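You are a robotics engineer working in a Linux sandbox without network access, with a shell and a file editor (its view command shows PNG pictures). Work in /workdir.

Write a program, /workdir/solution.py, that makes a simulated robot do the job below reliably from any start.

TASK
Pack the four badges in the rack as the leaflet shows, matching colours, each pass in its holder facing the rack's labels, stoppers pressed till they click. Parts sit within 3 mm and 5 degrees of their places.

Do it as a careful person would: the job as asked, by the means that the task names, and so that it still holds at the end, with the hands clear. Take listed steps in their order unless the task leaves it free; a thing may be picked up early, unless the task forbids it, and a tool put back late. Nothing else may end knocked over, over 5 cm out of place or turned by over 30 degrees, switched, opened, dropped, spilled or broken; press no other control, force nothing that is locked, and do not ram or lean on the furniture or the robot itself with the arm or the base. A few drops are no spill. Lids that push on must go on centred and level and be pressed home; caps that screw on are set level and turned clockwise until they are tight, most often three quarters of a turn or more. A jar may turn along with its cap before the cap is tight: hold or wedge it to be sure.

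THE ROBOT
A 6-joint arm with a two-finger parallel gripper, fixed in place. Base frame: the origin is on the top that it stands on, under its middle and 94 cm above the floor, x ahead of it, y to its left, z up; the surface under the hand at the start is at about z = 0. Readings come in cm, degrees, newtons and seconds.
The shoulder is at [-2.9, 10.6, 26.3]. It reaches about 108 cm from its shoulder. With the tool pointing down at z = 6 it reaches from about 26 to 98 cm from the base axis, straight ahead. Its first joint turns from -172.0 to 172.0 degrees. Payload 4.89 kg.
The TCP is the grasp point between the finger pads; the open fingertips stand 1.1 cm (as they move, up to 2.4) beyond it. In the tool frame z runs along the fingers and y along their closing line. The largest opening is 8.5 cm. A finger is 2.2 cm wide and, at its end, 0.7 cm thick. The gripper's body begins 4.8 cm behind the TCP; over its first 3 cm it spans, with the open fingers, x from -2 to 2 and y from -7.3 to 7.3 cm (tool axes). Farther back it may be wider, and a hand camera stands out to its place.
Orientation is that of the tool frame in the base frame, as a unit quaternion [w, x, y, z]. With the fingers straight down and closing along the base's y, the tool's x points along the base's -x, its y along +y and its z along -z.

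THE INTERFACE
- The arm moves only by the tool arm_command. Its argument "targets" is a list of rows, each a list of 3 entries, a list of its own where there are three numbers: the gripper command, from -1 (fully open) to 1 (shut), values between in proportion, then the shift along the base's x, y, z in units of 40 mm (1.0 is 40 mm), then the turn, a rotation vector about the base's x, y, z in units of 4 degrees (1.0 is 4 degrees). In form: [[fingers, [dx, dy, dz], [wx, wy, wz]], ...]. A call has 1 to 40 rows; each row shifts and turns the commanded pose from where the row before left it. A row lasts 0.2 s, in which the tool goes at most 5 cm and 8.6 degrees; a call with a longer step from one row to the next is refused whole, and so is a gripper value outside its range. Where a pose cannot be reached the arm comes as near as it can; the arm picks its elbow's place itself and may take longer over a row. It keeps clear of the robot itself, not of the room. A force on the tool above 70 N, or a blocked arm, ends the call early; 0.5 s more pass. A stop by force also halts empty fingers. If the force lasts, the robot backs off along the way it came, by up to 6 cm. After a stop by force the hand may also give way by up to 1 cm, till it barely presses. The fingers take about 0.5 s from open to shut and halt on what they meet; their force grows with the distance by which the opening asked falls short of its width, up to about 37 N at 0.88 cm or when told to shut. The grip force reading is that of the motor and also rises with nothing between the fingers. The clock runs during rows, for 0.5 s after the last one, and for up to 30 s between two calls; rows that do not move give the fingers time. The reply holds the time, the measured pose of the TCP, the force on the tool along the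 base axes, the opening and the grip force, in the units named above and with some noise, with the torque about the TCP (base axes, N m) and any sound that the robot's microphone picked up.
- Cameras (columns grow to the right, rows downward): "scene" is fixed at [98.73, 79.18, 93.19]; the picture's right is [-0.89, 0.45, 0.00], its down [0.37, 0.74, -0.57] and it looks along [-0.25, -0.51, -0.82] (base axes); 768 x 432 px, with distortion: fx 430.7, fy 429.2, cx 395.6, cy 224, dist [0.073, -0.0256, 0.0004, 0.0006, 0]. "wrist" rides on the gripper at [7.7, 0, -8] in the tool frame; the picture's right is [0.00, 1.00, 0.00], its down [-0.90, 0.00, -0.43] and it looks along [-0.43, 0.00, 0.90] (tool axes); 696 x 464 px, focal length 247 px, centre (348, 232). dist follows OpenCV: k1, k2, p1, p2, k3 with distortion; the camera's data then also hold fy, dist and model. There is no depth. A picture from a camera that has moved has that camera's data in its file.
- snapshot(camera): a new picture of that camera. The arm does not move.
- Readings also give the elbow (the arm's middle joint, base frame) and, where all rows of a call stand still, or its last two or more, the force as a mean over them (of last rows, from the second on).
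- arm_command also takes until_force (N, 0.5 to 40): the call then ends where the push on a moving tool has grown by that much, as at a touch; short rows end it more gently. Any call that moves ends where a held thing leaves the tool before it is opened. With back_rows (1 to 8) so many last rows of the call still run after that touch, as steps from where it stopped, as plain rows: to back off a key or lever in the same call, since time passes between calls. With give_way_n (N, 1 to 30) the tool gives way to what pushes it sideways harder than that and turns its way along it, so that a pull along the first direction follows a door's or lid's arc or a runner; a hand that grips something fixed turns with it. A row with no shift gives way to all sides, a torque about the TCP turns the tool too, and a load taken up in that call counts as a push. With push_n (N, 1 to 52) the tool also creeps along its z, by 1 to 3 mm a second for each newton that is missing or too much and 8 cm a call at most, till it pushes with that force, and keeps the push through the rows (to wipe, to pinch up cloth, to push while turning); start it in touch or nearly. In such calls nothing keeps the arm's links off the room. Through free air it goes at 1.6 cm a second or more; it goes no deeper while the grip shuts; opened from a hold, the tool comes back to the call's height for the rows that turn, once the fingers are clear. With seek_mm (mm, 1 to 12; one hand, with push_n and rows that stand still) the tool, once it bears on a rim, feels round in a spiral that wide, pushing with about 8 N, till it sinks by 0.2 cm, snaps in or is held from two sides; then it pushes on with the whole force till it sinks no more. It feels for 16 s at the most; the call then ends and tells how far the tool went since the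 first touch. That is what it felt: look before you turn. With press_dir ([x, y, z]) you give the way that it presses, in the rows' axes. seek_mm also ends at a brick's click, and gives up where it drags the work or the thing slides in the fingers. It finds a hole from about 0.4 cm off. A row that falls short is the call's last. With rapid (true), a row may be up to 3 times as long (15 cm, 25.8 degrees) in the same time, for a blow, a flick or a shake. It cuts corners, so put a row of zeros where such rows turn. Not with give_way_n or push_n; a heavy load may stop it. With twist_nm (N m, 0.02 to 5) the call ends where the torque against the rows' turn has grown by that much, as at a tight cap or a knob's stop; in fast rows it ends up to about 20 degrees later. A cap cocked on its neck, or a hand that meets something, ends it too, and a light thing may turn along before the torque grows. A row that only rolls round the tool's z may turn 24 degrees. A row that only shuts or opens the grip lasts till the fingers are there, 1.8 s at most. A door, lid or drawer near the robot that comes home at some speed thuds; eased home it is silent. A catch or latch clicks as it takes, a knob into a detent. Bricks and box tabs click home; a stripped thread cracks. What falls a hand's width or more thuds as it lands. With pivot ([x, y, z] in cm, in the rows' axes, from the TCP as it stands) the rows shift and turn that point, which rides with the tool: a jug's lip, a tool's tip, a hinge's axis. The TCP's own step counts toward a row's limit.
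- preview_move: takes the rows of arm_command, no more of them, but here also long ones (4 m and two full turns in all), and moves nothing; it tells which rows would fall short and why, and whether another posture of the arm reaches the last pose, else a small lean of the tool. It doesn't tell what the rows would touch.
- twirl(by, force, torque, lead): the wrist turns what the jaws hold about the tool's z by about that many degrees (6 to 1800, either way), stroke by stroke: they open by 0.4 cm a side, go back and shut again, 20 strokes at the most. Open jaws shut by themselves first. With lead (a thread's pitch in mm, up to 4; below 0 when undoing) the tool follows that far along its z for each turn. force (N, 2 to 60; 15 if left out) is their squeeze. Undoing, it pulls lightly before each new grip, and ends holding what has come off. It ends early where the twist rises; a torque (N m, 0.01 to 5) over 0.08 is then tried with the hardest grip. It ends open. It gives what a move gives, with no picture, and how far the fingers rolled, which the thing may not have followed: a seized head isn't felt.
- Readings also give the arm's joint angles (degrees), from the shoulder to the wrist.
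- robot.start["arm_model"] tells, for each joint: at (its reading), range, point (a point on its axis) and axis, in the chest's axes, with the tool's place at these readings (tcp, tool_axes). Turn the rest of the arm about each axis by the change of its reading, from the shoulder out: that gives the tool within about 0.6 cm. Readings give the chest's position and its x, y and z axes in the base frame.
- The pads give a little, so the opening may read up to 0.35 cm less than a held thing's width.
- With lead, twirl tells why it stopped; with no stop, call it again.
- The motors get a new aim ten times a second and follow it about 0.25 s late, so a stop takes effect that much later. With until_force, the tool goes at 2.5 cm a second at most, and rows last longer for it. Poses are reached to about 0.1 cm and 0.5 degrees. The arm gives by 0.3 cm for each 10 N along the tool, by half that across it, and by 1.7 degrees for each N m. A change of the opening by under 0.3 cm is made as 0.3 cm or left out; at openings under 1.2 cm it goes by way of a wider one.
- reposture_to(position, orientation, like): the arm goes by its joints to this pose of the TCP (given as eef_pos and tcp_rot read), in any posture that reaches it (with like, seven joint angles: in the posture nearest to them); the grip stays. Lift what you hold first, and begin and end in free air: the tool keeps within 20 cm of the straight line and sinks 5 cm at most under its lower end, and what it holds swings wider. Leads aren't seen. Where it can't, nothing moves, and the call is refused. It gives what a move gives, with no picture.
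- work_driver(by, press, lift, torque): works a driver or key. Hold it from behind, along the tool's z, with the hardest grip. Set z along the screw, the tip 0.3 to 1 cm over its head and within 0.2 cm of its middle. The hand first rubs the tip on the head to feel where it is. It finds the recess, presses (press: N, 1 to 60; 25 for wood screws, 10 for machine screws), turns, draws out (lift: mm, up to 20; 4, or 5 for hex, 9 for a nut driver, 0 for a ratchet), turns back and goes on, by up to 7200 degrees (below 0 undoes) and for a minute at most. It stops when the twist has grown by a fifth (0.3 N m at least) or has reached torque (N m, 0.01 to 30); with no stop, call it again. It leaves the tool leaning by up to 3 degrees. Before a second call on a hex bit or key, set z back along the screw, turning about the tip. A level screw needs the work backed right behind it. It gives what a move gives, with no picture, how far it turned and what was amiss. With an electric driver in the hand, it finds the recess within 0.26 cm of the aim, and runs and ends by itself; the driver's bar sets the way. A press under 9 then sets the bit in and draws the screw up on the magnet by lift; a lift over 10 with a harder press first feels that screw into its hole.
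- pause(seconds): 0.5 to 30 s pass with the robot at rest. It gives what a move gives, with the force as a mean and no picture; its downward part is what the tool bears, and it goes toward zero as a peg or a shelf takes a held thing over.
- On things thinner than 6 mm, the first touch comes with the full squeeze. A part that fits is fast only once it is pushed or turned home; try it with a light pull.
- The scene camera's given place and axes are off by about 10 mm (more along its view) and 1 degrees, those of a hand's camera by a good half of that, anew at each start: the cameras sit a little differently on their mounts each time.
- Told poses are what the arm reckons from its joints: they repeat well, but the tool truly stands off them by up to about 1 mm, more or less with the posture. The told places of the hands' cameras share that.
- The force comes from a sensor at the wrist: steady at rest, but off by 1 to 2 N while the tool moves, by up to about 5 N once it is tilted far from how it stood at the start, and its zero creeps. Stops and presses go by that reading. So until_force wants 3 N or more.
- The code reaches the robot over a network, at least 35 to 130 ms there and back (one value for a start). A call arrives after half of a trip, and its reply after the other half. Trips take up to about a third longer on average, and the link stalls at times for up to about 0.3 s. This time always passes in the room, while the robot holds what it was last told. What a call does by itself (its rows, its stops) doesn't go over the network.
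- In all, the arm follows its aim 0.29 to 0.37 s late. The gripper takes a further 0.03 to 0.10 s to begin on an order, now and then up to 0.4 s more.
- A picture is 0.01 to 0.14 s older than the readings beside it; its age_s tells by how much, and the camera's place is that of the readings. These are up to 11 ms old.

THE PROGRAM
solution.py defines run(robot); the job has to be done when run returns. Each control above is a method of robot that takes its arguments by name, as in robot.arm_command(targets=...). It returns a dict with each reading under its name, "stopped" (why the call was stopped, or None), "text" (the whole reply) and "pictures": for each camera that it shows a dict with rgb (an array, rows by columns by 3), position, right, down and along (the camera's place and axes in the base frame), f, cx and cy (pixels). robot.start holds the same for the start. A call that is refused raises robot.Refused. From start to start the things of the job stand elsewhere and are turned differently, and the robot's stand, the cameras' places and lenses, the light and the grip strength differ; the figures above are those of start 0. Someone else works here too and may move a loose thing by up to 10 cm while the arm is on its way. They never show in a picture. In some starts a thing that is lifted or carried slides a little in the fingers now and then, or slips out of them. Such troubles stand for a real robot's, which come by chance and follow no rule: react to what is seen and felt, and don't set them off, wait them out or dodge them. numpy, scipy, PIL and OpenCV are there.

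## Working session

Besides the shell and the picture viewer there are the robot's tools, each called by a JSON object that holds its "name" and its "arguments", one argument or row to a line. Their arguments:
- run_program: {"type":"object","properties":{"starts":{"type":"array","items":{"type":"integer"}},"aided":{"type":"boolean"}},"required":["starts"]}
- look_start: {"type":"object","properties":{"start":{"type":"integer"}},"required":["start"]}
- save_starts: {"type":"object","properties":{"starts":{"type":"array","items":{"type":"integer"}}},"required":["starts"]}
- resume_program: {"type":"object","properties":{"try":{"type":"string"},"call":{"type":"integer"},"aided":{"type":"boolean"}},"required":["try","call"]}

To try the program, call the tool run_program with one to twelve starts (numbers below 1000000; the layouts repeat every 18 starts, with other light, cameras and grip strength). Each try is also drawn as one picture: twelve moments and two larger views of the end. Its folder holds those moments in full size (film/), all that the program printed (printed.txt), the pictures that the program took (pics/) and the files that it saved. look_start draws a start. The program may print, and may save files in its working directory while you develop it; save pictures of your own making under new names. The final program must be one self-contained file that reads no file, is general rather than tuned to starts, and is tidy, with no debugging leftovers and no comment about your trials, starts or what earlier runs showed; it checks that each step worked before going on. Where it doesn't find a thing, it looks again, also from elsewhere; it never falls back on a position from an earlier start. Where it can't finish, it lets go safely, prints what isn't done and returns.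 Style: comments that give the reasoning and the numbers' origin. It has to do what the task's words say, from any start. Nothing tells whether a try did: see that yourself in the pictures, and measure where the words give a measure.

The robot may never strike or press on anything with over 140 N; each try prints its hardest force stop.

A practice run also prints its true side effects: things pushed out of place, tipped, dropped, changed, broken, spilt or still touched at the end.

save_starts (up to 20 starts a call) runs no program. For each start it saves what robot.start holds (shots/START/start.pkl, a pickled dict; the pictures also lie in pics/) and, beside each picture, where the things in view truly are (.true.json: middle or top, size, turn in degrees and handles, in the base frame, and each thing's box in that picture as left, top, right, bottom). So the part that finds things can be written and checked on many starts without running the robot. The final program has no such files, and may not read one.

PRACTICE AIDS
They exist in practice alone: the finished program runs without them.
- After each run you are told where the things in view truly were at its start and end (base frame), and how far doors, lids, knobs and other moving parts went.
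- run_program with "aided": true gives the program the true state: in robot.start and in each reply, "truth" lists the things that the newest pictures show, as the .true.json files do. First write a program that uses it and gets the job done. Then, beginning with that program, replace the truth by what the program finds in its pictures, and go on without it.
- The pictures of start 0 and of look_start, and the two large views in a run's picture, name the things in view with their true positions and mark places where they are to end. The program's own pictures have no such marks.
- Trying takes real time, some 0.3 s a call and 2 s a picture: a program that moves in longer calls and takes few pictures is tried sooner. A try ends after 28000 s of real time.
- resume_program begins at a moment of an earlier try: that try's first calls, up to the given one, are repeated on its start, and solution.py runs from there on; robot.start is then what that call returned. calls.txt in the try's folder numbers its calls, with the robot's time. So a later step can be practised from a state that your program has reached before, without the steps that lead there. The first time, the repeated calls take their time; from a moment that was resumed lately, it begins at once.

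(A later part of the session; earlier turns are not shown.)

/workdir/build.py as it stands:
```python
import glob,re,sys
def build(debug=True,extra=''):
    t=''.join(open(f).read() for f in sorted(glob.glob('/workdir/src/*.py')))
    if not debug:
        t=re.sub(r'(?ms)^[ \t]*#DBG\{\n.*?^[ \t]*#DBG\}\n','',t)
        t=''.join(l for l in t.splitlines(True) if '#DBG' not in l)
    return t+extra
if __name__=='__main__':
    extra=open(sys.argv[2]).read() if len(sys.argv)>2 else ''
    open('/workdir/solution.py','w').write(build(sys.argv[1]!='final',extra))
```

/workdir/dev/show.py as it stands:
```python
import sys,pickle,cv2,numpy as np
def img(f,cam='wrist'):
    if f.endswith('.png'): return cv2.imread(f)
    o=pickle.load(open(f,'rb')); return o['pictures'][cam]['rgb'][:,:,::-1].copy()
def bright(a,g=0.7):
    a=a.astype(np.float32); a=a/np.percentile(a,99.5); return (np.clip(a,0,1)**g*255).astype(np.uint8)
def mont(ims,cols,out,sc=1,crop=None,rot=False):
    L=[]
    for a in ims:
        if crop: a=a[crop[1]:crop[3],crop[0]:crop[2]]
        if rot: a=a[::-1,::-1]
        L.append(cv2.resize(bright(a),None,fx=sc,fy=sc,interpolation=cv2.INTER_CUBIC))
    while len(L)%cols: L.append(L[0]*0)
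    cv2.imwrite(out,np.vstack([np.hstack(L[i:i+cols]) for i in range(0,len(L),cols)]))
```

```bash
cd /workdir; cat src/f_kit.py
```

```text
# ------------------------------------------------------------------------- finding the kit

# log(red / green), log(blue / green) and log lightness against the table, as the wrist camera shows them.
COLOURS = {"orange": (0.55, -0.8, -0.95), "black": (0.12, -0.15, -1.35),
           "blue": (-0.25, 0.35, -0.95), "green": (-0.25, -0.4, -1.0)}
# For each coloured kind: the patch that shows its colour; two patches that differ on one face
# only; and that face (a pass's front has a white field, a holder's back a clip).
MARKS = {PASS: (patch(2.0, 0.1, 7.2, 8.1), patch(2.0, 0.1, 7.2, 8.1), patch(2.0, 0.1, 5.0, 6.0), 1),
         BUNDLE: (patch(2.8, 0.6, 3.2, 4.8), patch(0.7, 0.3, 6.2, 7.0), patch(0.3, 0.2, 6.6, 7.4) + (2.1, 0, 0), -1)}
FOUND = 0.4                             # the least support of a true fit


def hue(tints):
    """One colour from several views of a patch, in the terms of COLOURS."""
    red, green, blue = np.average([t[2] for t in tints], 0, [t[1] for t in tints])
    return np.array([red - green, blue - green, (red + green + blue) / 3])


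def name_colours(hues, names):
    """Gives each hue another of the names."""
    cost = [[np.sum((h - COLOURS[name]) ** 2) for name in names] for h in hues]
    return [names[k] for k in linear_sum_assignment(cost)[1]]


class Stand:
    """A stand, and the parts still in it as {slot: (colour, turn of the part's front)}."""

    def __init__(self, kind, pose):
        self.kind, self.pose = kind, pose
        self.parts = {slot: (None, 0) for slot in kind.slots}
        self.studied = False
        self.home = None                # where it stood before it was pulled nearer

    def part(self, slot):
        return self.pose @ shift(*slot, 1.0) @ turn(z=self.parts[slot][1])


class Kit:
    """What is known of the things on the table, and the looks that find it out."""

    def __init__(self, arm):
        self.arm, self.rack, self.leaflet = arm, None, None
        self.stands, self.stoppers = {}, []
        self.survey = []                # the first views, of the whole table
        self.labels = []                # each pocket's colour
        self.packed = [0] * 4           # how many of the four steps are done at each pocket

    def things(self, *without, sight=False):
        """All known things but the named ones, as (pose, blocks) that bar the arm or else the sight."""
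        things = {}
        if self.rack is not None:
            things["rack"] = self.rack, RACK.blocks if sight else [RACK.blocks[0], block(0, 0, 20.5, 1.75, 0, 4)]
            for k, x in enumerate(POCKET_X):
                if self.packed[k]:
                    things[k] = self.rack, [block(x, 0, 4.2, 1.05, 0, RIM + 1.2 * (self.packed[k] > 3))]
        if self.leaflet is not None:
            things["board"] = self.leaflet @ LEAFLET_LEAN, [block(0, -0.2, 21.8, 0.4, 0, 30.2)]
            things["prop"] = self.leaflet, [block(0, -10, 15, 10, 0, 1), block(0, -13, 11, 6, 0, 9)]
        for kind, stand in self.stands.items():
            things[kind] = stand.pose, kind.stand.blocks if sight else [block(0, 0, *kind.base, 0, kind.top)]
            half_x, half_y, height = kind.size
            for slot in stand.parts:
                things[kind, slot] = stand.part(slot), kind.opaque if sight else [block(0, 0, half_x, half_y + 0.4, 0, height)]
        for k, pose in enumerate(self.stoppers):
            things["stopper", k] = pose, [block(0, 0, 4.2, 1.05, 0, 1.7)]
        return [thing for name, thing in things.items() if name not in without]

    def room(self, *without):
        return Room(self.things(*without))

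    def hiders(self, *without):
        return self.things(*without, sight=True)

    def fit_stand(self, stand, views, radius, spin):
        kind = stand.kind
        others = self.hiders(kind, *((kind, slot) for slot in stand.parts))
        return locate(views, kind.stand, stand.pose, radius, spin,
                      lambda pose: others + [(pose @ shift(*slot, 1.0), kind.opaque) for slot in stand.parts])

    def fit_rack(self, views, radius, spin, held):
        others = self.hiders("rack", *range(4)) + held
        sleeves = [block(x, 0, 4.2, 1.05, 0, RIM + 1.2 * (done > 3)) for x, done in zip(POCKET_X, self.packed) if done]
        return locate(views, RACK, self.rack, radius, spin, lambda pose: others + [(pose, sleeves)])

    def on_table(self, points):
        """Whether the points lie among the things, and so on the table, whose edges are not known."""
        corners = [apply(pose, corners_of(*b)) for pose, blocks in self.things("board") for b in blocks]
        hull = cv2.convexHull(np.vstack(corners + [np.zeros((1, 3))])[:, :2].astype(np.float32))
        return all(cv2.pointPolygonTest(hull, p[:2].tolist(), True) > -0.5 for p in points)

    def look_at(self, point, azimuth, slant, distance=28):
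        """A view of the point from about this side and slant, as a list; empty if the arm can't get it."""
        arm, room = self.arm, self.room()
        outward = np.degrees(np.arctan2(point[1], point[0] - SHOULDER[0]))
        leans = sorted(itertools.product((0, -20, 20, -40, -60), (0, -25, 25)), key=np.linalg.norm)
        for aside, extra in itertools.product((0, -20, 20, -40, 40), (0, 8)):
            eye = point + apply(turn(z=azimuth + aside) @ turn(y=slant), UP * (distance + extra))
            for ahead, across in leans:
                tools = [turn(z=outward) @ turn(across, ahead) @ turn(z=yaw) @ DOWN for yaw in range(0, 360, 20)]
                for tool in sorted(tools, key=lambda tool: gap(tool, arm.pose)[1]):
                    tool[:3, 3] = eye - apply(tool, arm.mount.true[:3, 3])
                    x, y, z = apply(inv(tool @ arm.mount.true), point)
                    # The point has to show above the fingers, with room round it.
                    if (abs(x) < 0.7 * z and -0.5 * z < y < -0.22 * z and tool[2, 3] > 15
                            and room.admits([tool], 8.5, 2) and arm.route(tool, room)):
                        arm.travel(tool, room)
                        return [arm.look()]
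        return []

    def sweep(self, radius, height, azimuths):
        """Views along an arc high over the table, with the pictures' long side pointing outward."""
        views = []
        for azimuth in sorted(azimuths, reverse=bool(self.arm.pose[1, 3] > 0)):
            self.arm.travel(flat(*SHOULDER[:2], azimuth) @ shift(radius, 0, height) @ turn(z=-90) @ DOWN, self.room())
            views.append(self.arm.look())
        return views

    def roll_views(self, point, height):
        """Four views from one place over the point.  Only the last joint turns, so that the arm's
        own error, which changes with its posture, is the same in all of them."""
        room, joints = self.room(), None
        outward = np.degrees(np.arctan2(point[1], point[0] - SHOULDER[0]))
        rolls = np.array([-135, -45, 45, 135]) * (1 if self.arm.joints[5] < 0 else -1)
        for level in range(height, 45, 3):
            joints = perch(flat(*point[:2], outward) @ DOWN, level)
            tools = [forward([*joints[:5], roll])[0] for roll in rolls] if joints is not None else []
            if tools and all(room.admits([tool], 8.5, 2) for tool in tools):
                return [self.arm.travel(tool, room) or self.arm.look() for tool in tools]
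        return []

    def explore(self):
        """Finds the rack, calibrates the camera on it, and finds everything else."""
        arm = self.arm
        # Nothing is known yet, so the hand goes straight up and stays above the leaflet, 26 cm high.
        arm.rise(max(45 - arm.pose[2, 3], 0), step=4)
        _TAG[0] = 'survey'  #DBG
        views = self.sweep(52, 58, range(-90, 91, 30))
        rack = rough_rack(views)
        if rack is None:
            views += self.sweep(66, 45, range(-125, 126, 25))
            rack = rough_rack(views)
        if rack is None:
            raise Trouble("the rack was not found")
        _TAG[0] = 'high'  #DBG
        high = self.roll_views(rack[:3, 3], 32)
        views += high
        fit = calibrate(views, rack, 4)
        self.rack = fit.pose
        log('high calibration', xyy(self.rack), fit.support, arm.mount.true[:3, 3])  #DBG
        self.read_labels(views)
        self.find_leaflet(views)
        for kind in (SLEEVE, BUNDLE, PASS):
            self.find_stand(kind, views, self.rack, 60)
        # The inserts need the camera right to 0.05 cm at close range, so it is calibrated again there.
        _TAG[0] = 'low'  #DBG
        ends = sorted((apply(self.rack, (x, 0, 0)) for x in (-7, 7)), key=np.linalg.norm)
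        low = self.roll_views(ends[0], 17)
        fit = Fit(low + high, RACK, self.rack, CALIBRATION, (4, 3, 2, 2), self.hiders("rack"))
        log('low calibration', xyy(fit.pose), fit.support, arm.mount.true[:3, 3])  #DBG
        if fit.support < FOUND:
            raise Trouble("the camera could not be calibrated")
        self.rack = fit.pose
        self.survey = views = views + low
        self.find_leaflet(views)
        self.stoppers = self.spot_stoppers(views, self.rack, 65)
        for pose in self.stoppers: tcheck('stopper', 'stopper', pose, 1.7)  #DBG

    def read_labels(self, views):
        """Turns the rack's frame so that y points to the labels, and reads their colours."""
        hiders, sides = self.hiders(), []
        for rack in (self.rack, self.rack @ turn(z=180)):
            tints = [tint(views, rack @ shift(x), filled([block(0, 2.55, 3.6, 0.3, 1.25, 1.25)], 0.3), UP, hiders)
                     + tint(views, rack @ shift(x), patch(3.6, 1.8, 1.9, 3.4), (0, 1, 0), hiders) for x in POCKET_X]
            seen = [hue(t) for t in tints if t]
            sides.append((np.std(seen, 0).sum() if len(seen) > 1 else 0, rack, seen))
        spread, self.rack, seen = max(sides, key=lambda side: side[0])
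        log('labels', [round(float(s[0]), 2) for s in sides], np.array(seen))  #DBG
        if spread < 0.4 or len(seen) < 4:   # plain wood spreads by 0.15, the labels by about 1
            if len(views) > 30:
                raise Trouble("the rack's labels were not found")
            return self.read_labels(views + [view for yaw in (-90, 90) for x in (-10, 10) for view in self.look_at(
                apply(self.rack, (x, 0, 0)), yaw_of(self.rack) + yaw, 25, 36)])
        self.labels = name_colours(seen, list(COLOURS))

    def find_leaflet(self, views):
        """The leaflet stands behind the rack, and is found only so that the arm keeps off it."""
        for centre, radius, yaws in ((apply(self.rack, (0, -32, 0)), 22, yaw_of(self.rack) + np.arange(-27, 28, 1.5)),
                                     (self.rack[:3, 3], 70, np.arange(0, 360, 2))):
            fits = [Fit(views, LEAFLET, pose, (2, 2, 0, 0, 0, 3), (6, 4, 3, 2),
                        [(pose @ LEAFLET_LEAN, [block(0, -0.3, 20, 0.2, 1, 29)])])
                    for _, pose in search(views, LEAFLET, centre, radius, yaws, 5, cell=0.5)]
            best = max(fits, key=lambda fit: fit.support)
            log('leaflet', xyy(inv(self.rack) @ best.pose), [round(float(f.support), 2) for f in fits])  #DBG
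            if best.support > 0.25:
                self.leaflet = best.pose
                return
        raise Trouble("the leaflet, which the arm has to keep off, was not found")

    def find_stand(self, kind, views, near, radius):
        """The likeliest place of a stand where no other wooden thing is known to be."""
        others = Room([(self.rack, [block(0, 0, 21.2, 3.2, 0, 4)])] + [
            (s.pose, [block(0, 0, *k.base, 0, 4)]) for k, s in self.stands.items() if k is not kind])
        for score, pose in search(views, kind.stand, near[:2, 3], radius, range(0, 180, 4), 60, 0.5, wooden=True):
            if score > 0.3 and others.distance(apply(pose, kind.stand.points) * (1, 1, 0) + 2 * UP).min() > -1:
                log('stand', kind.name, xyy(pose), score)  #DBG
                stand = self.stands.setdefault(kind, Stand(kind, pose))
                stand.pose = pose if (inv(stand.pose) @ pose)[0, 0] > 0 else pose @ turn(z=180)
                return stand
        raise Trouble(f"the stand of the {kind.name}s was not found")

    def study(self, kind):
        """Looks at a stand from both sides for its exact place and its parts' colours and fronts."""
        stand = self.stands[kind]
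        _TAG[0] = 'study ' + kind.name  #DBG
        views = []
        for side in (-90, 90):          # 30 degrees is steep enough to see over the nearer row
            views += self.look_at(apply(stand.pose, (0, 0, 5)), yaw_of(stand.pose) + side, 30)
        before = stand.pose
        self.find_stand(kind, views, stand.pose, 14)
        fit = self.fit_stand(stand, views, 2.5, 4)
        stand.pose = fit.pose
        log('studied', kind.name, xyy(fit.pose), fit.support)  #DBG
        if stand.home is not None and gap(before, stand.pose)[0] > 2:
            stand.home = stand.pose @ inv(before) @ stand.home  # someone else has moved it
        stand.studied = True
        if kind in MARKS and any(colour is None for colour, _ in stand.parts.values()):
            self.read_parts(stand, views + self.survey)
        for slot in stand.parts: tcheck(str(stand.parts[slot]), kind.name, stand.part(slot), kind.size[2])  #DBG

    def read_parts(self, stand, views):
        coloured, mark, plain, marked_face = MARKS[stand.kind]
        hues, votes = [], []
        for slot in stand.parts:
            hiders, tints, vote = self.hiders((stand.kind, slot)), [], []
            for front in (1, -1):
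                face = stand.pose @ shift(*slot, 1.0) @ turn(z=90 - 90 * front)
                tints += tint(views, face, coloured, (0, 1, 0), hiders)
                for view in views:
                    a, b = (tint([view], face, points, (0, 1, 0), hiders) for points in (mark, plain))
                    if a and b:         # the mark differs by over 0.5, a plain face by under 0.15
                        contrast = np.linalg.norm(a[0][2] - b[0][2])
                        log('  mark', slot, front, contrast)  #DBG
                        vote.append(np.clip(contrast / 0.3 - 1, -1, 1) * front * marked_face)
            if not tints:
                raise Trouble(f"a {stand.kind.name}'s colour could not be seen")
            hues.append(hue(tints))
            votes.append(sum(vote))
        wanted = [c for c, done in zip(self.labels, self.packed) if done == STEPS.index(stand.kind)]
        log('hues', np.array(hues), 'votes', np.array(votes, float))  #DBG
        for slot, colour, vote in zip(list(stand.parts), name_colours(hues, wanted), votes):
            # A part whose own faces tell little is taken to face as the others in its stand do.
            stand.parts[slot] = colour, 0 if vote + 0.2 * sum(votes) > 0 else 180

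    def spot_stoppers(self, views, near, radius):
        """The stoppers within the radius that are not known yet, the surest first."""
        hiders, taken = self.hiders(), self.room()
        top = filled([block(0, 0, 3.6, 0.6, 1.7, 1.7)], 0.6)
        found = []
        for score, pose in search(views, STOPPER, near[:2, 3], radius, range(0, 180, 5), 14, 0.35, hiders=hiders):
            fit = Fit(views, STOPPER, pose, reaches=(3, 2, 2), hiders=hiders)
            tints = tint(views, fit.pose, top, UP, hiders)
            log('  stopper?', xyy(fit.pose), score, fit.support, hue(tints) if tints else None)  #DBG
            # A stopper's top is at least as light as the table, and lies inside no other thing.
            if (score > 0.55 and fit.support > FOUND and tints and np.abs(hue(tints)[:2]).max() < 0.15
                    and hue(tints)[2] > -0.12 and taken.distance(apply(fit.pose, top)).min() > 0):
                found.append((score + fit.support, fit.pose))
        stoppers = []
        for _, pose in sorted(found, key=lambda f: -f[0]):
            if all(gap(pose, other)[0] > 4.5 or abs(apply(inv(other), pose[:3, 3])[1]) > 2 for other in stoppers):
                stoppers.append(pose)
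        return stoppers[:sum(done < 4 for done in self.packed) - len(self.stoppers)]


STEPS = [SLEEVE, BUNDLE, PASS]
```

```bash
cd /workdir; cat src/g_pack.py
```

```text
# -------------------------------------------------------------------------------- packing

CARRY = 26.5                            # a part's top over its pocket: the tallest clears the sleeves, the camera sees the rack
NEAR, FAR = (1.5, 3), (12, 20)          # cm and degrees to search: for a thing left alone, and one that was moved
# Where to try next, in cm along and across the pocket, when a part lands on a rim.
FEEL = [(0, 0), (0.3, 0), (-0.3, 0), (0, 0.2), (0, -0.2), (0.6, 0), (-0.6, 0), (1.0, 0), (-1.0, 0)]


class Packer:
    def __init__(self, robot):
        self.arm = Arm(robot)
        self.kit = Kit(self.arm)
        self.grasp = None               # the tool's pose in the frame of the thing that it holds

    def pocket(self, k, turned):
        return self.kit.rack @ shift(POCKET_X[k]) @ turn(z=turned)

    def plan(self, pose, hold, name, pockets, turns, most):
        """(grasp, pocket, turn) with the least lean that serves both to take a part and to put it in."""
        room = self.kit.room(name)
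        lift = max(hold.top + 2, 6)
        low = 1.2 if hold is SLEEVE.hold else RIM + hold.depth - hold.top
        for pair in itertools.batched(grasps(hold, most), 2):
            options = []
            for grasp in pair:
                if room.admits([raised(pose @ grasp, z) for z in (0, 2, 4, lift)], hold.opening):
                    roll = inverse(pose @ grasp)[5]
                    for k, turned in itertools.product(pockets, turns):
                        tools = [self.pocket(k, turned) @ shift(z=z) @ grasp for z in (low, CARRY - hold.top)]
                        if self.kit.room(name, k).admits(tools, hold.opening):
                            way = abs(self.arm.joints[5] - roll) + abs(roll - inverse(tools[0])[5])
                            options.append((-gap(tools[0], shift(*SHOULDER))[0] // 3, way, (grasp, k, turned)))
            if options:
                return min(options, key=lambda option: option[:2])[2]
        return None

    def hover(self, pose, grasp, hold):
        """Brings the open hand just over a grasp and takes a picture there."""
        _TAG[0] = 'hover'  #DBG
        self.arm.grip(hold.opening)
        self.arm.travel(raised(pose @ grasp, hold.depth + 3), self.kit.room())
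        return self.arm.look()

    def take(self, pose, grasp, hold, slack=0.12):
        """Goes down on a thing and grips it; gives it up again if the width isn't right."""
        arm, tool = self.arm, pose @ grasp
        arm.straight(raised(tool, hold.depth + 0.8))
        arrived = arm.straight(tool, step=0.3, until_force=5)
        if arrived:
            arm.grip(0)
        if not arrived or abs(arm.opening - hold.width) > min(slack, hold.width * 0.6):
            felt = f"the grip read {arm.opening} cm" if arrived else "the fingers landed on something"
            self.let_go(hold)
            raise Trouble(felt)
        # The pads line the thing up between them; in their plane it stays as it stood.
        move, spin = step_between(np.eye(4), inv(tool) @ arm.pose)
        self.grasp, arm.held = grasp @ shift(move[0], 0, move[2]) @ turn(y=spin[1]), arm.opening

    def lift(self, size):
        arm = self.arm
        arm.load = apply(inv(self.grasp), filled([block(0, 0, size[0], size[1], 0, size[2])], 2.5))
        if not arm.rise(max(size[2] + 2, 6), step=1.5):
            raise Trouble(f"stopped while lifting: {arm.reply['stopped']}")

    def let_go(self, hold):
        _HELD[:] = []  #DBG
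        self.arm.grip(hold.opening if hold.width > 1 else 1.6)
        self.grasp = None
        self.arm.rise(hold.depth + 3)

    def bring(self, k, turned, size):
        """Carries the held part over its pocket, and measures the pocket's place from there."""
        arm, kit = self.arm, self.kit
        _TAG[0] = 'over pocket'  #DBG
        for _ in range(4):
            arm.travel(self.pocket(k, turned) @ shift(z=CARRY - size[2]) @ self.grasp, kit.room())
            views = [arm.look()]
            tcheck('carried', _HELD[0], arm.pose @ inv(self.grasp), size[2])  #DBG
            held = [(arm.pose @ inv(self.grasp), [block(0, 0, size[0], size[1] + 0.2, -0.5, size[2])])]
            fit = max((kit.fit_rack(views, *reach, held) for reach in (NEAR, FAR)), key=lambda fit: fit.support)
            log('rack', xyy(inv(kit.rack) @ fit.pose), fit.support)  #DBG
            if fit.support < FOUND:     # it may have been moved out of sight
                arm.travel(forward(perch(arm.pose, 45))[0], kit.room())
                kit.rack = kit.fit_rack([arm.look()], *FAR, []).pose
                continue
            moved, kit.rack = gap(kit.rack, fit.pose)[0] > NEAR[0], fit.pose
            if not moved:
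                return self.pocket(k, turned)
        raise Trouble("the rack is not where it was")

    def put(self, place, x, y, z, step=1.5, **options):
        """Moves the held part's foot to this spot in the place's frame; returns the height it got to."""
        self.arm.straight(place @ shift(x, y, z) @ self.grasp, step, **options)
        log('   foot', (x, y, z), apply(inv(place) @ self.arm.pose @ inv(self.grasp), (0, 0, 0)))  #DBG
        return (self.arm.pose @ inv(self.grasp))[2, 3]

    def enter(self, place, y, rim, depth, firm=4):
        """Lowers the held part past a rim, feeling round if it lands on it; returns the x that worked."""
        for dx, dy in FEEL:
            self.put(place, dx, y + dy, rim + 2.0)
            foot = self.put(place, dx, y + dy, rim - depth, 0.15, until_force=4)
            if rim - depth + 0.15 <= foot < rim - 0.15:     # in the rim's chamfer, which will centre it
                foot = self.put(place, dx, y + dy, rim - depth - 0.3, 0.15, until_force=firm)
            if foot < rim - depth + 0.15:
                return dx
            self.arm.rise(0.8)
        raise Trouble("the part would not go in")

    def insert_sleeve(self, place):
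        x = self.enter(place, 0, 4.0, 1.0, firm=15)
        if self.put(place, x / 2, 0, 0.6, 0.2, until_force=12) > 2.8:
            raise Trouble("the sleeve stuck above its pocket's floor")

    def insert_bundle(self, place):
        # The gripped plate lies 0.1 behind the bundle's middle.
        x = self.enter(place, -0.1, RIM, 1.0)
        foot = RIM + 0.25 + BUNDLE.hold.depth - BUNDLE.hold.top
        if self.put(place, x, -0.1, foot, 0.4, until_force=5) > foot + 0.3:
            raise Trouble("the bundle stuck in its sleeve")

    def insert_pass(self, place):
        """The holder's slot is 0.18 wide and the holder has 0.25 of play, so the slot can't be aimed
        at.  The pass goes down in front of the holder's plate, backs up to it and follows it in."""
        self.enter(place, 0.45, RIM, 2.0)
        for x in (0, 0.25, -0.25, 0.5, -0.5, 0.8, -0.8):
            self.put(place, x, 0.3, 10.6, 0.5)
            self.put(place, x, -0.18, 10.6, 0.2)
            if self.put(place, x, -0.18, 8.6, 0.12, until_force=3.5) < 8.8:
                break
            self.put(place, x, -0.18, 10.6, 0.5)
        else:
            raise Trouble("the pass did not find its holder's slot")
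        foot = RIM + 0.25 + PASS.hold.depth - PASS.hold.top
        self.put(place, x, 0.05, 8.3, 0.2, until_force=3.5)
        if self.put(place, x, 0.05, foot, 0.25, until_force=3.5) > foot + 0.3:
            raise Trouble("the pass stuck in its holder")

    def insert_stopper(self, place):
        """Returns whether it clicked; that takes about 20 N."""
        self.enter(place, 0, RIM, 0.35, firm=10)
        self.arm.rise(-2.0, 0.12, until_force=28)
        return bool(self.arm.reply.get("heard"))

    def pack_from(self, kind):
        """Takes one more part from its stand to the rack."""
        kit, stand = self.kit, self.kit.stands[kind]
        if not stand.studied:
            kit.study(kind)
        open_pockets = [k for k in range(4) if kit.packed[k] == STEPS.index(kind)]

        def plan(slot, most):
            pockets = [k for k in open_pockets if stand.parts[slot][0] in (None, kit.labels[k])]
            return self.plan(stand.part(slot), kind.hold, (kind, slot), pockets, (0, 180) if kind is SLEEVE else (0,), most)

        slots = sorted(stand.parts, key=lambda slot: gap(stand.part(slot), shift(*SHOULDER))[0])
        slot, chosen = next(((slot, found) for slot in slots if (found := plan(slot, 30))), (None, None))
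        if not chosen:
            if len(slots) < 4 and any(self.pull_nearer(stand, lambda: all(plan(slot, most) for slot in slots[::-1]))
                                      for most in (20, 30)):
                return
            slot, chosen = next(((slot, found) for slot in slots if (found := plan(slot, 55))), (None, None))
        if not chosen:
            raise Trouble(f"no {kind.name} is within reach")
        grasp, k, turned = chosen
        log('== take', kind.name, slot, stand.parts[slot], 'pocket', k, 'lean', np.degrees(np.arccos(-grasp[2, 2])))  #DBG
        self.check_stand(stand, self.hover(stand.part(slot), grasp, kind.hold))
        tcheck('to take', kind.name, stand.part(slot), kind.size[2])  #DBG
        self.take(stand.part(slot), grasp, kind.hold)
        _TAG[0] = 'gripped ' + kind.name; self.arm.look(); _HELD[:] = kind.name, self.grasp, kind.size[2]; tcheck('gripped', kind.name, self.arm.pose @ inv(self.grasp), kind.size[2])  #DBG
        self.lift(kind.size)            # a part that slips out here falls back into its slot
        del stand.parts[slot]
        place = self.bring(k, turned, kind.size)
        {SLEEVE: self.insert_sleeve, BUNDLE: self.insert_bundle, PASS: self.insert_pass}[kind](place)
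        self.let_go(kind.hold)
        _TAG[0] = 'placed ' + kind.name; self.arm.look(); tcheck('placed', kind.name, place @ shift(z={SLEEVE: 1.2, BUNDLE: 1.5, PASS: 1.9}[kind]), kind.size[2])  #DBG
        kit.packed[k] += 1

    def check_stand(self, stand, view):
        """Corrects the stand's place by a view from just above it, where it has to be about as expected."""
        fit = max((self.kit.fit_stand(stand, [view], *reach) for reach in (NEAR, FAR)), key=lambda fit: fit.support)
        log('stand check', xyy(inv(stand.pose) @ fit.pose), fit.support)  #DBG
        if fit.support < 0.55 or gap(stand.pose, fit.pose)[0] > NEAR[0]:
            stand.studied = False
            raise Trouble(f"the stand of the {stand.kind.name}s is not where it was")
        stand.pose = fit.pose

    def pull_nearer(self, stand, good):
        """Slides a stand the shortest free way to where good() holds.  Returns whether it did."""
        start = stand.pose
        inward = np.degrees(np.arctan2(*(SHOULDER - start[:3, 3])[1::-1]))
        moves = itertools.product(range(2, 19, 2), range(-60, 61, 20), range(-75, 76, 15))
        for length, bearing, spin in sorted(moves, key=lambda m: m[0] + abs(m[1]) / 60 + abs(m[2]) / 8):
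            goal = shift(*apply(turn(z=inward + bearing), (length, 0, 0))) @ start @ turn(z=spin)
            if self.slides_freely(stand, goal):
                stand.pose = goal
                fine = good()
                stand.pose = start
                if fine and self.slide(stand, goal):
                    stand.home = start if stand.home is None else stand.home
                    return True
        return False

    def slides_freely(self, stand, goal):
        kind = stand.kind
        room = self.kit.room(kind, *((kind, slot) for slot in stand.parts))
        rim = filled([block(0, 0, *kind.base, 1.5, 1.5)], 1.5)
        gaps = [room.distance(apply(between(stand.pose, goal, t), rim)).min() for t in np.linspace(0, 1, 9)]
        return min(gaps) > min(1.0, gaps[0] - 0.1) and self.kit.on_table(apply(goal, corners_of(*block(0, 0, 3, 3, 0, 0))))

    def slide(self, stand, goal):
        """Slides a stand by an empty slot's wall.  Returns False if there is no such grip."""
        kind, start = stand.kind, stand.pose
        rooms = []
        for stand.pose in (goal, between(start, goal, 0.5), start):
            rooms.append((stand.pose, self.kit.room(kind)))
        for grasp, (x, y) in itertools.product(grasps(kind.handle, 50), set(kind.slots) - set(stand.parts)):
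            grasp = shift(x, y + np.sign(y) * kind.handle_offset) @ grasp
            if (all(room.admits([pose @ grasp, raised(pose @ grasp, 4.5)], kind.handle.opening) for pose, room in rooms)
                    and abs(inverse(start @ grasp)[5] - inverse(goal @ grasp)[5]) < 120):
                break
        else:
            return False
        log('== slide', kind.name, xyy(inv(start) @ goal), (x, y), 'lean', np.degrees(np.arccos(-grasp[2, 2])))  #DBG
        self.check_stand(stand, self.hover(start, grasp, kind.handle))
        self.take(stand.pose, grasp, kind.handle, slack=0.3)
        rows = 1 + int(max(np.divide(gap(stand.pose, goal), (0.5, 2))))
        self.arm.follow([between(stand.pose, goal, (k + 1) / rows) @ self.grasp for k in range(rows)], until_force=12)
        reached = self.arm.pose @ inv(self.grasp)
        stand.pose = flat(*reached[:2, 3], yaw_of(reached))
        self.arm.grip(kind.handle.opening)
        self.let_go(kind.handle)
        return True

    def pack_stopper(self):
        kit, hold = self.kit, STOPPER_HOLD
        pockets = [k for k in range(4) if kit.packed[k] == 3]
        if not kit.stoppers:
            raise Trouble("no stopper is in sight")
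        plans = [(n, self.plan(pose, hold, ("stopper", n), pockets, (0, 180), 25)) for n, pose in enumerate(kit.stoppers)]
        n, chosen = next((plan for plan in plans if plan[1]), (0, None))
        if not chosen:
            return self.fetch_stopper(n, pockets)
        grasp, k, turned = chosen
        log('== take stopper', xyy(kit.stoppers[n]), 'pocket', k, 'lean', np.degrees(np.arccos(-grasp[2, 2])))  #DBG
        self.take_stopper(n, grasp, 0.12)
        place = self.bring(k, turned, STOPPER_SIZE)
        clicked = self.insert_stopper(place)
        self.let_go(hold)
        _TAG[0] = 'placed stopper'; self.arm.look(); tcheck(f'placed {clicked}', 'stopper', place @ shift(z=12.2), 1.7)  #DBG
        kit.packed[k] += 1

    def take_stopper(self, n, grasp, slack, opening=STOPPER_HOLD.opening):
        kit, hold = self.kit, STOPPER_HOLD._replace(opening=opening)
        pose = kit.stoppers[n]
        view, hiders = self.hover(pose, grasp, hold), kit.hiders(("stopper", n))
        (_, guess), = search([view], STOPPER, pose[:2, 3], 1.5, yaw_of(pose) + np.arange(-12, 13, 2), 1, 0.12, hiders=hiders)
        fit = Fit([view], STOPPER, guess, hiders=hiders)
        log('stopper check', xyy(inv(pose) @ fit.pose), fit.support)  #DBG
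        if fit.support < FOUND:
            del kit.stoppers[n]
            views = kit.look_at(pose[:3, 3], 0, 5, 36)
            kit.stoppers += kit.spot_stoppers(views, pose, 14)
            raise Trouble("the stopper is not where it was")
        kit.stoppers[n] = fit.pose
        tcheck('to take', 'stopper', fit.pose, 1.7)  #DBG
        self.take(fit.pose, grasp, hold, slack)
        _TAG[0] = 'gripped stopper'; self.arm.look(); _HELD[:] = 'stopper', self.grasp, 1.7; tcheck('gripped', 'stopper', self.arm.pose @ inv(self.grasp), 1.7)  #DBG
        self.lift(STOPPER_SIZE)
        del kit.stoppers[n]

    def fetch_stopper(self, n, pockets):
        """Takes a stopper that lies far off or hemmed in by any grip, and lays it where a good one fits."""
        kit, pose, name = self.kit, self.kit.stoppers[n], ("stopper", n)
        room, best = kit.room(name), (-1.2, None, None)
        for x, skew in itertools.product((0, -2, 2, -3.5, 3.5), (0, -15, 15, -30, 30)):
            opening = 4.0 + abs(skew) / 13
            for grasp in grasps(STOPPER_HOLD, 55):
                grasp = shift(x) @ turn(z=skew) @ grasp
                if room.admits([pose @ grasp, raised(pose @ grasp, 6)], opening, best[0]):
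                    merit = min(room.clearance(inverse(pose @ grasp), opening), 0.75)
                    merit -= abs(skew) / 400 + abs(x) / 40 + (1 + grasp[2, 2]) / 3
                    best = max(best, (merit, grasp, opening), key=lambda b: b[0])
        _, grasp, opening = best
        if grasp is None:
            raise Trouble("a stopper lies out of reach")
        spots = [apply(kit.rack, (x, y, 0)) for x in range(-40, 41, 4) for y in range(-40, 21, 4)]
        for spot, yaw in itertools.product(sorted(spots, key=lambda s: np.linalg.norm(s - pose[:3, 3])), range(0, 360, 45)):
            goal = flat(*spot[:2], yaw_of(pose) + yaw)
            around = apply(goal, filled([block(0, 0, 6, 4, 3, 3)], 2))
            if (room.distance(around).min() > 2.9 and kit.on_table(around)
                    and room.admits([goal @ grasp, raised(goal @ grasp, 6)], opening, 0.5)
                    and room.admits([raised(goal, z) @ next(grasps(STOPPER_HOLD, 0)) for z in (1.5, 12)], 8.5, 1.5)):
                break
        else:
            raise Trouble("there is no free place to lay a stopper")
        log('== fetch stopper', xyy(pose), 'to', xyy(goal), xyy(grasp), 'lean', np.degrees(np.arccos(-grasp[2, 2])))  #DBG
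        self.take_stopper(n, grasp, 1.2, opening)
        self.arm.travel(raised(goal @ self.grasp, 5), kit.room())
        self.put(goal, 0, 0, -0.2, 0.3, until_force=4)
        self.let_go(STOPPER_HOLD._replace(opening=opening))
        kit.stoppers += kit.spot_stoppers(kit.look_at(goal[:3, 3], yaw_of(goal) + 90, 10), goal, 6)

    def advance(self):
        kit = self.kit
        step = min(kit.packed)
        away = [s for s in kit.stands.values() if s.home is not None and not s.parts]
        if away:
            if not away[0].studied:
                kit.study(away[0].kind)
            self.slide(away[0], away[0].home)
            away[0].home = None
        elif step < 3:
            self.pack_from(STEPS[step])
        else:
            self.pack_stopper()

    def run(self):
        self.kit.explore()
        setbacks = 0
        while min(self.kit.packed) < 4:
            try:
                self.advance()
            except Trouble as trouble:
                setbacks += 1
                _HELD[:] = []; log('! setback', trouble); _TAG[0] = 'setback'; self.arm.look(); log('! truth', [(t['name'][:12], t['centre'], t['tilt']) for t in _TRUTH[0] or [] if t['tilt'] > 4])  #DBG
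                if setbacks > 6 or self.arm.held:
                    raise


def run(robot):
    try:
        P = _P[0] = Packer(robot)
        P.run()
    except Trouble as trouble:
        log('TROUBLE', trouble)  #DBG
        _TAG[0] = 'trouble'; P.arm.look(); log('! truth', [(t['name'][:12], t['centre'], t['tilt']) for t in _TRUTH[0] or [] if t['tilt'] > 4])  #DBG
        print("Not done:", trouble)
    log('cpu', time.process_time())  #DBG
```

View /workdir/start0/pics/000_scene.png

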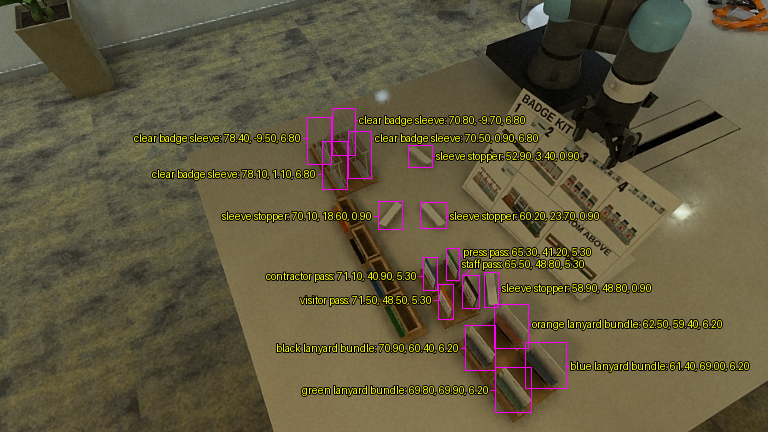

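```bash
cd /workdir; cat dev/lib.py; cat dev/lg.py; cat dev/sim.py; ls runs | tail -8; ls runs/022_start0 | head -20; ls dev
```

```text
import sys,pickle,json,glob,time
sys.path.insert(0,'/workdir'); sys.path.insert(0,'/workdir/dev')
import build
exec(compile(build.build(),'sol','exec'))
from show import bright,mont,img
np.set_printoptions(precision=2,suppress=True,linewidth=200)
def start(s): return pickle.load(open(f'/workdir/shots/{s}/start.pkl','rb'))
def truth(s): return json.load(open(f'/workdir/shots/{s}/pics/000_scene.true.json'))['things']
def ldv(f,m,w=None):
    o=pickle.load(open(f,'rb')); return View(o['pictures']['wrist'],o.get('width',8.5) if w is None else w,m)
def draw(v,items,sc=2,crop=None,hiders=(),mask=False):
    im=cv2.resize(bright(v.rgb[:,:,::-1]),None,fx=sc,fy=sc,interpolation=cv2.INTER_CUBIC)
    for shape,pose in items:
        P=apply(pose,shape.points); P=P[v.shows(P,[(pose,shape.blocks),*hiders])]
        for q in (v.project(P)+0.5)*sc-0.5: cv2.circle(im,(int(round(q[0]*16)),int(round(q[1]*16))),14,(255,0,255),-1,cv2.LINE_AA,4)
    if mask:
        c,_=cv2.findContours(cv2.resize(v.free,None,fx=sc,fy=sc,interpolation=0),cv2.RETR_LIST,cv2.CHAIN_APPROX_SIMPLE); cv2.drawContours(im,c,-1,(0,255,0),1)
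    if crop: im=im[int(crop[1]*sc):int(crop[3]*sc),int(crop[0]*sc):int(crop[2]*sc)]
    return im
def sheet(ims,cols,out='/workdir/v/a.png'):
    ims=list(ims)
    while len(ims)%cols: ims.append(ims[0]*0)
    cv2.imwrite(out,np.vstack([np.hstack(ims[i:i+cols]) for i in range(0,len(ims),cols)]))
def xyy(T): return np.array([T[0,3],T[1,3],yaw_of(T)])
def mount4():
    m=Mount(start(4)); _a=np.radians(25.45)
    m.true=m.told@turn(-0.259,0.655,0.139); m.true[:3,3]+=[-0.517,-0.179,-0.78]; m.margin=4; return m
def lv(f,m):
    o=pickle.load(open(f,'rb')); p=dict(o['picture']); p['rgb']=cv2.imdecode(p['rgb'],1)
    v=View(p,o['width'],m); v.truth=o['truth']; v.tag=o['tag']; v.saved=o['mount']; v.state=o.get('state'); return v
def views(d,m): return [lv(f,m) for f in sorted(glob.glob(f'/workdir/{d}/v[0-9]*.pkl'))]
def dm(m): 
    e=inv(m.told)@m.true; return np.r_[e[:3,3],Rotation.from_matrix(e[:3,:3]).as_rotvec(degrees=True)]
def tparts(T,kind):
    out=[]
    for t in T:
        k=[k for k in ('stopper','sleeve','bundle','pass') if k in t['name']][0]
        if k==kind: out.append(shift(t['centre'][0],t['centre'][1],t['foot_top_z'][0])@turn(z=t['yaw']+180))
    return out
def tstand(s,kind):
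    T=tparts(truth(s),kind); c=T[0].copy(); c[:3,3]=np.mean([t[:3,3] for t in T],0); c[2,3]=0; return c
def err(a,b):
    e=xyy(inv(b)@a); e[2]=(e[2]+90)%180-90; return e

class NoArm: pass
def kit_of(v):
    s=v.state; k=Kit(NoArm()); k.arm.mount=v.mount; k.rack,k.leaflet,k.stoppers,k.packed,k.labels=s['rack'],s['leaflet'],s['stoppers'],s['packed'],s['labels']
    for K in STEPS:
        if K.name in s['stands']: k.stands[K]=Stand(K,s['stands'][K.name][0]); k.stands[K].parts=s['stands'][K.name][1]
    return k
def run_views(d):
    s=int(d.split('start')[1]); f=sorted(glob.glob(f'/workdir/runs/{d}/v[0-9]*.pkl')); m=Mount(start(s%18)); V=[lv(x,m) for x in f]
    m.true=V[-1].saved; m.margin=5; return V
import sys,re,glob
# compact log: one line per part
d=glob.glob(f'/workdir/runs/{sys.argv[1]}*')
for dd in sorted(d):
  print('#',dd.split('/')[-1]); out=''
  for l in open(dd+'/log.txt'):
    l=l.strip().replace(', ',',').replace('-0.0,','0,').replace('0.0,','0,').replace(',0.0]',',0]').replace(',-0.0]',',0]')
    l=re.sub(r'(?<![0-9])0\.','.',l)
    m=re.match(r'TRUE (to take|gripped|carried|placed\w*( True| False)?|\S+) .* off (\S+) yaw (\S+) tilt (\S+)',l)
    if l.startswith('=='): out+='\n'+l[3:].replace('pocket ','p').replace('lean ','L').replace('take ','')
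    elif m and m[1][0] in 'tgcp': out+=f' {m[1][0]}{m[2] or ""}{m[3]}{(float(m[4])+90)%180-90:.1f}'+(f'T{m[5]}' if m[5] not in '01' else '')
    elif l.startswith(('rack','stand check','stopper check')): out+=' S'+l.split()[-1]
    elif l.startswith('foot'): out+='.'
    elif l.startswith(('TROUBLE','hues','studied','labels','low cal','!')): out+='\n'+l
  print(out)
# dry run of the planning alone, with a kinematic mock robot and the true layout
from lib import *
import os; os.makedirs('/tmp/dry',exist_ok=True); C=pickle.load(open('/workdir/dev/cal2.pkl','rb')); os.chdir('/tmp/dry')
G=globals(); LINES=[]
def log(*a):
    if isinstance(a[0],str) and a[0].startswith(('==','TROUBLE')): LINES.append(' '.join(str(np.round(x,0).tolist() if isinstance(x,(np.ndarray,np.floating)) else x) for x in a))
class Mock:
    def __init__(s,n):
        s.start=start(n); s.r=dict(s.start); s.T=shift(*s.r['eef_pos'])@DOWN; s.rows=0; s.width=None
    def arm_command(s,targets,**kw):
        for g,d,w in targets:
            assert np.linalg.norm(d)*4<5 and np.linalg.norm(w)*4<8.6,(d,w)
            p=s.T[:3,3]+np.array(d)*4; s.T=turn(*np.array(w)*4)@s.T; s.T[:3,3]=p; s.rows+=1
            q=inverse(s.T); assert q is not None,s.T
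        x,y,z,w=Rotation.from_matrix(s.T[:3,:3]).as_quat()
        s.r=dict(s.r,eef_pos=s.T[:3,3].tolist(),tcp_rot=[w,x,y,z],width=max((1-g)*4.25,s.width or 0),stopped=None); s.r['joint angles']=np.insert(q,2,0)
        return s.r
class FakeFit:
    def __init__(s,v,shape,pose,*a,**k): s.pose=pose; s.support=1
Fit=FakeFit; search=lambda v,sh,c,r,yaws,*a,**k:[(1,flat(c[0],c[1],np.mean(yaws)))]
import lib; lib.Fit=Fit; lib.search=search; lib.log=log; lib.tcheck=lambda *a:None
Arm.look=lambda s:None
_take=Packer.take
def take(s,pose,grasp,hold,*a,**k): s.arm.robot.width=hold.width; _take(s,pose,grasp,hold,*a,**k)
Packer.take=take
Kit.spot_stoppers=lambda s,v,near,r:[near]
for n in map(int,sys.argv[1:]) if sys.argv[1:] else range(18):
    def explore(k):
        k.arm.straight(raised(k.arm.pose,45-k.arm.pose[2,3]),step=4); k.sweep(52,58,range(-90,91,30)); a=k.roll_views(C[n][1][:3,3],32); h=k.arm.pose[2,3]
        _,k.rack,k.leaflet=C[n]; k.labels=list(COLOURS); k.stoppers=[flat(*xyy(p)) for p in tparts(truth(n),'stopper')]
        for K in STEPS: k.stands[K]=Stand(K,tstand(n,K.name))
        for K,cs in ((PASS,'black orange green blue'),(BUNDLE,'blue green orange black')): k.stands[K].parts={sl:(c,0) for sl,c in zip(K.slots,cs.split())}
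        ends=sorted((apply(k.rack,(x,0,0)) for x in (-7,7)),key=np.linalg.norm); b=k.roll_views(ends[0],17)
        if len(a)+len(b)<8 or h>32.5 or k.arm.pose[2,3]>17.5: LINES.append(f'== rolls {len(a)} {h:.0f} {len(b)} {k.arm.pose[2,3]:.0f}')
    def study(k,K):
        st=k.stands[K]; v=sum((k.look_at(apply(st.pose,(0,0,5)),yaw_of(st.pose)+y,30) for y in (-90,90)),[])
        if len(v)<2: LINES.append(f'== study {K.name} {len(v)}')
    Kit.explore=explore; Kit.study=study; LINES.clear(); r=Mock(n); t0=time.time(); run(r)
    print(n,r.rows,f'{time.time()-t0:.0f}s',*[l[3:].replace('take ','').replace('pocket ','p').replace('.0','').replace(', ',',').replace('lean ','L').replace('bundle','B').replace('sleeve','S') for l in LINES if not (l.endswith('lean 0.0') and 'take' in l)],sep='|',flush=True)
018_start4
019_start4
020_start0
020_start1
020_start12
020_start6
021_start0
022_start0
calls.txt
film
film.png
log.txt
pics
printed.txt
solution.py
v000.pkl
v001.pkl
v002.pkl
v003.pkl
v004.pkl
v005.pkl
v006.pkl
v007.pkl
v008.pkl
v009.pkl
v010.pkl
v011.pkl
v012.pkl
arm0.py
c1.py
c2.py
c3.py
c4.py
c5.py
cal.pkl
cal2.pkl
eng.py
f1.py
f2.py
f3.py
f4.py
f5.py
f6.py
g1.py
g2.py
g3.py
geo.py
kin.py
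l1.py
l2.py
layout.pkl
lg.py
lib.py
m1.py
m2.py
m3.py
m4.py
mv.py
r1.py
r2.py
rack.pkl
racks.pkl
show.py
sim.py
t1.py
t2.py
t3.py
t4.py
t5.py
t6.py
top.py
x1.py
x2.py
```

```bash
cd /workdir; python dev/lg.py 022 | cut -c1-260; grep -n "heard\|snap" runs/022_start0/log.txt | head -5 | cut -c1-250; grep -n -B12 -A6 "! setback" runs/022_start0/log.txt | head -30 | cut -c1-220
```

```text
# 022_start0

labels [.14,1.48] [[.73,-1.31,-1.17],[.21,-.38,-1.84],[-.42,.46,-1.02],[-.57,-.74,-1.21]]
low calibration [80.11,30,-90.0] .84 [7.52,-.37,-7.83]
studied sleeve [74.42,-4.32,91.44] .7
sleeve (5.3,3.8) (None,0) p3 L.0 S.76 t[-.04,0,0]-0.4 g[-.04,.03,0]-0.5 c[-.02,.07,0]0.0 S.85... p[-.11,-.02,0]0.4
sleeve (-5.3,3.8) (None,0) p2 L.0 S.8 t[-.03,-.02,0]-0.4 g[-.03,-.01,0]-0.5 c[.02,-.03,-.02]-0.4 S.77... p[-.06,0,0]0.0
sleeve (5.3,-3.8) (None,0) p1 L.0 S.81 t[-.02,.02,0]-0.6 g[-.02,.05,0]-0.5 c[0,-.05,-.06]0.0 S.75 c[.02,-.04,0]-0.3 S.76 c[-.04,.04,.01]-0.3 S.77.... p[-.07,-.02,0]0.1
sleeve (-5.3,-3.8) (None,0) p0 L.0 S.83 t[-.02,-.04,0]-0.5 g[-.02,-.01,0]-0.4 c[-.02,-.01,.03]0.2 S.77... p[-.04,-.09,0]0.1
studied bundle [66.1,64.68,96.45] .77
hues [[.05,0,-1.27],[.52,-.4,-.87],[-.36,-.27,-1.05],[-.22,.35,-.91]] votes [-3.39,-5.05,-2.15,-2.64]
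bundle (-4.8,4.2) ('orange',180) p0 L.0 S.79 t[.09,0,0]0.4 g[.1,.11,0]0.4 c[.02,.17,0]0.1 S.73... p[-.01,-.1,0]0.0
bundle (4.8,4.2) ('blue',180) p2 L.0 S.81 t[.1,.03,0]0.3 g[.11,.21,0]0.1
! setback a part slipped out of the fingers
! truth []
bundle (4.8,4.2) ('blue',180) p2 L.0 S.68 t[.14,.01,0]-0.6 g[.15,.12,0]-0.3 c[.22,.15,0]-0.2 S.79... p[-.02,.19,0]0.0
bundle (-4.8,-4.2) ('black',180) p1 L5.0 S.78 t[.03,.04,0]0.4 g[.03,.09,0]0.4 c[.07,.13,.04]0.1 S.71... p[.1,.1,0]0.0
bundle (4.8,-4.2) ('green',180) p3 L20.0 S.75 t[.09,.03,0]0.3 g[.1,.18,0]0.5 c[.03,.13,.06]-0.3 S1.0... p[.05,-.03,0]0.0
studied pass [68.42,44.89,87.24] .67
hues [[-.57,.58,-.9],[-.77,-.69,-1.17],[.71,-1.44,-1.03],[.14,-.17,-1.49]] votes [-6.95,-8.14,-4.08,-6.28]
pass (-3.8,3.0) ('green',180) p3 L.0 S.7 t[.04,.15,.02]0.0T2 g[.05,.03,.02]0.2 c[.04,-.01,.02]0.0 S.73....... p[.2,-.02,.02]0.0
pass (-3.8,-3.0) ('blue',180) p2 L.0 S.88 t[.06,-.08,.02]-0.1T2 g[.06,-.06,.02]-0.1
! hand 405.1 27.0 [.06,-.05,-.49] tilt 0 [17.4,26.0] w .08 c[.06,-.05,-.49]0.2 S.64....... p[.01,.13,-.08]-0.1
pass (3.8,3.0) ('black',180) p1 L.0 S.81 t[.05,-.02,.02]-0.1T2 g[.05,-.07,.02]0.0 c[.06,0,-.02]-0.2 S.65....... p[.2,.11,.02]-0.1
pass (3.8,-3.0) ('orange',180) p0 L.0 S.93 t[.06,-.15,.02]0.0T2 g[.06,-.07,.02]-0.2 c[.05,-.02,-.03]0.0 S.65....... p[.1,-.1,.02]0.0
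stopper [70.13,18.61,30.63] p3 L.0 S1.0 t[0,.02,.05]0.2 g[0,.03,.05]0.5 c[-.03,-.03,0]-0.2 S.74.. p True[0,-.09,.05]-0.1
stopper [60.25,23.7,96.64] p2 L.0 S1.0 t[.02,.05,.05]0.3 g[.01,.06,.05]0.5 c[.02,.03,-.02]0.0 S.73.. p True[0,.04,.05]-0.1
stopper [52.99,3.42,102.72] p1 L.0 S1.0 t[.03,.07,.05]0.0 g[.01,.06,.05]0.2 c[.02,-.04,.01]-0.2 S.58.. p True[.02,.04,.05]-0.1
! setback no stopper is in sight
! truth []
! setback no stopper is in sight
! truth []
! setback no stopper is in sight
! truth []
! setback no stopper is in sight
! truth []
! setback no stopper is in sight
! truth []
! setback no stopper is in sight
! truth []
TROUBLE no stopper is in sight
! truth []
732:  cmd 18 {'until_force': 28} 532.8 [80.25, 45.64, 15.34] F [-0.5, 0.5, 3.6] [-0.12, 0.14, 0.02] w 2.09 37.2 stopped in row 18: touch snap
768:  cmd 18 {'until_force': 28} 562.0 [80.35, 35.21, 15.32] F [-0.2, 0.5, 3.2] [-0.1, 0.02, 0.03] w 2.09 36.8 stopped in row 18: touch snap
804:  cmd 18 {'until_force': 28} 592.1 [80.32, 24.76, 15.27] F [0.0, 0.3, 3.2] [-0.12, 0.05, 0.01] w 2.09 36.7 stopped in row 17: touch snap
326-look 41 hover [61.38, 69.02, 16.81]
327-stand check [0.08, 0.02, 0.13] 0.81
328-TRUE to take blue lanyard bundle off [0.1, 0.03, 0.0] yaw 0.3 tilt 0 [1.0, 11.4]
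329-  cmd 3  252.0 [61.3, 69.08, 14.63] F [-0.1, 0.7, 0.8] [-0.1, -0.01, 0.02] w 2.47 0.2  
330-      lag [-0.05, -0.02, 0.03] [0.07, 0.25, -0.21]
331-  cmd 10 {'until_force': 5} 254.7 [61.31, 69.06, 11.9] F [-0.1, 0.8, 1.0] [-0.12, -0.01, 0.02] w 2.47 0.1  
332-      lag [-0.04, -0.04, 0.0] [0.07, 0.25, -0.21]
333-  cmd 2  256.1 [61.31, 69.06, 11.91] F [0.1, 0.6, 1.0] [-0.08, 0.02, 0.03] w 0.15 30.2  
334-      lag [-0.04, -0.04, 0.01] [0.07, 0.25, 0.2]
335-look 42 gripped bundle [61.31, 69.07, 11.93]
336-TRUE gripped blue lanyard bundle off [0.11, 0.21, 0.0] yaw 0.1 tilt 0 [1.0, 11.4]
337-  cmd 10  257.7 [61.32, 69.08, 18.61] F [0.1, 0.5, 0.1] [-0.07, 0.03, -0.01] w 0.0 30.1 stopped in row 5: the held thing left the tool; the commanded pose is now the measured one 
338:! setback a part slipped out of the fingers
339-look 43 setback [61.33, 69.09, 18.63]
340-! truth []
341-== take bundle (4.8, 4.2) ('blue', 180) pocket 2 lean 0.0
342-  cmd 2  259.1 [61.32, 69.07, 18.63] F [-0.2, 0.6, -0.2] [-0.08, -0.02, -0.01] w 2.47 0.0  
343-      lag [0.0, -0.01, 0.02] [-0.01, 0.16, 0.0]
344-  cmd 3  260.5 [61.34, 69.07, 16.77] F [0.1, 0.5, 0.5] [-0.07, 0.02, 0.02] w 2.47 0.1  
--
799-      lag [0.09, -0.01, -0.06] [-0.23, 0.0, 0.08]
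800-   foot (0, 0, 14.8) [-0.02, -0.1, 14.74]
801-  cmd 17 {'until_force': 4} 588.1 [80.21, 24.72, 15.46] F [0.1, 0.6, 0.7] [-0.08, 0.03, 0.01] w 2.09 37.1  
802-      lag [0.06, -0.04, -0.04] [-0.23, 0.0, 0.08]
803-   foot (0, 0, 12.450000000000001) [-0.05, -0.07, 12.41]
804-  cmd 18 {'until_force': 28} 592.1 [80.32, 24.76, 15.27] F [0.0, 0.3, 3.2] [-0.12, 0.05, 0.01] w 2.09 36.7 stopped in row 17: touch snap
805-  cmd 2  593.4 [80.18, 24.71, 15.17] F [0.3, 0.7, 0.7] [-0.09, 0.05, 0.0] w 3.99 0.1  
806-      lag [0.03, -0.05, -0.1] [-0.07, -0.32, -0.09]
807-  cmd 3  594.8 [80.16, 24.72, 19.13] F [0.3, 0.5, 0.0] [-0.07, 0.05, -0.02] w 3.99 0.0  
808-      lag [0.01, -0.04, -0.09] [-0.07, -0.32, -0.09]
```

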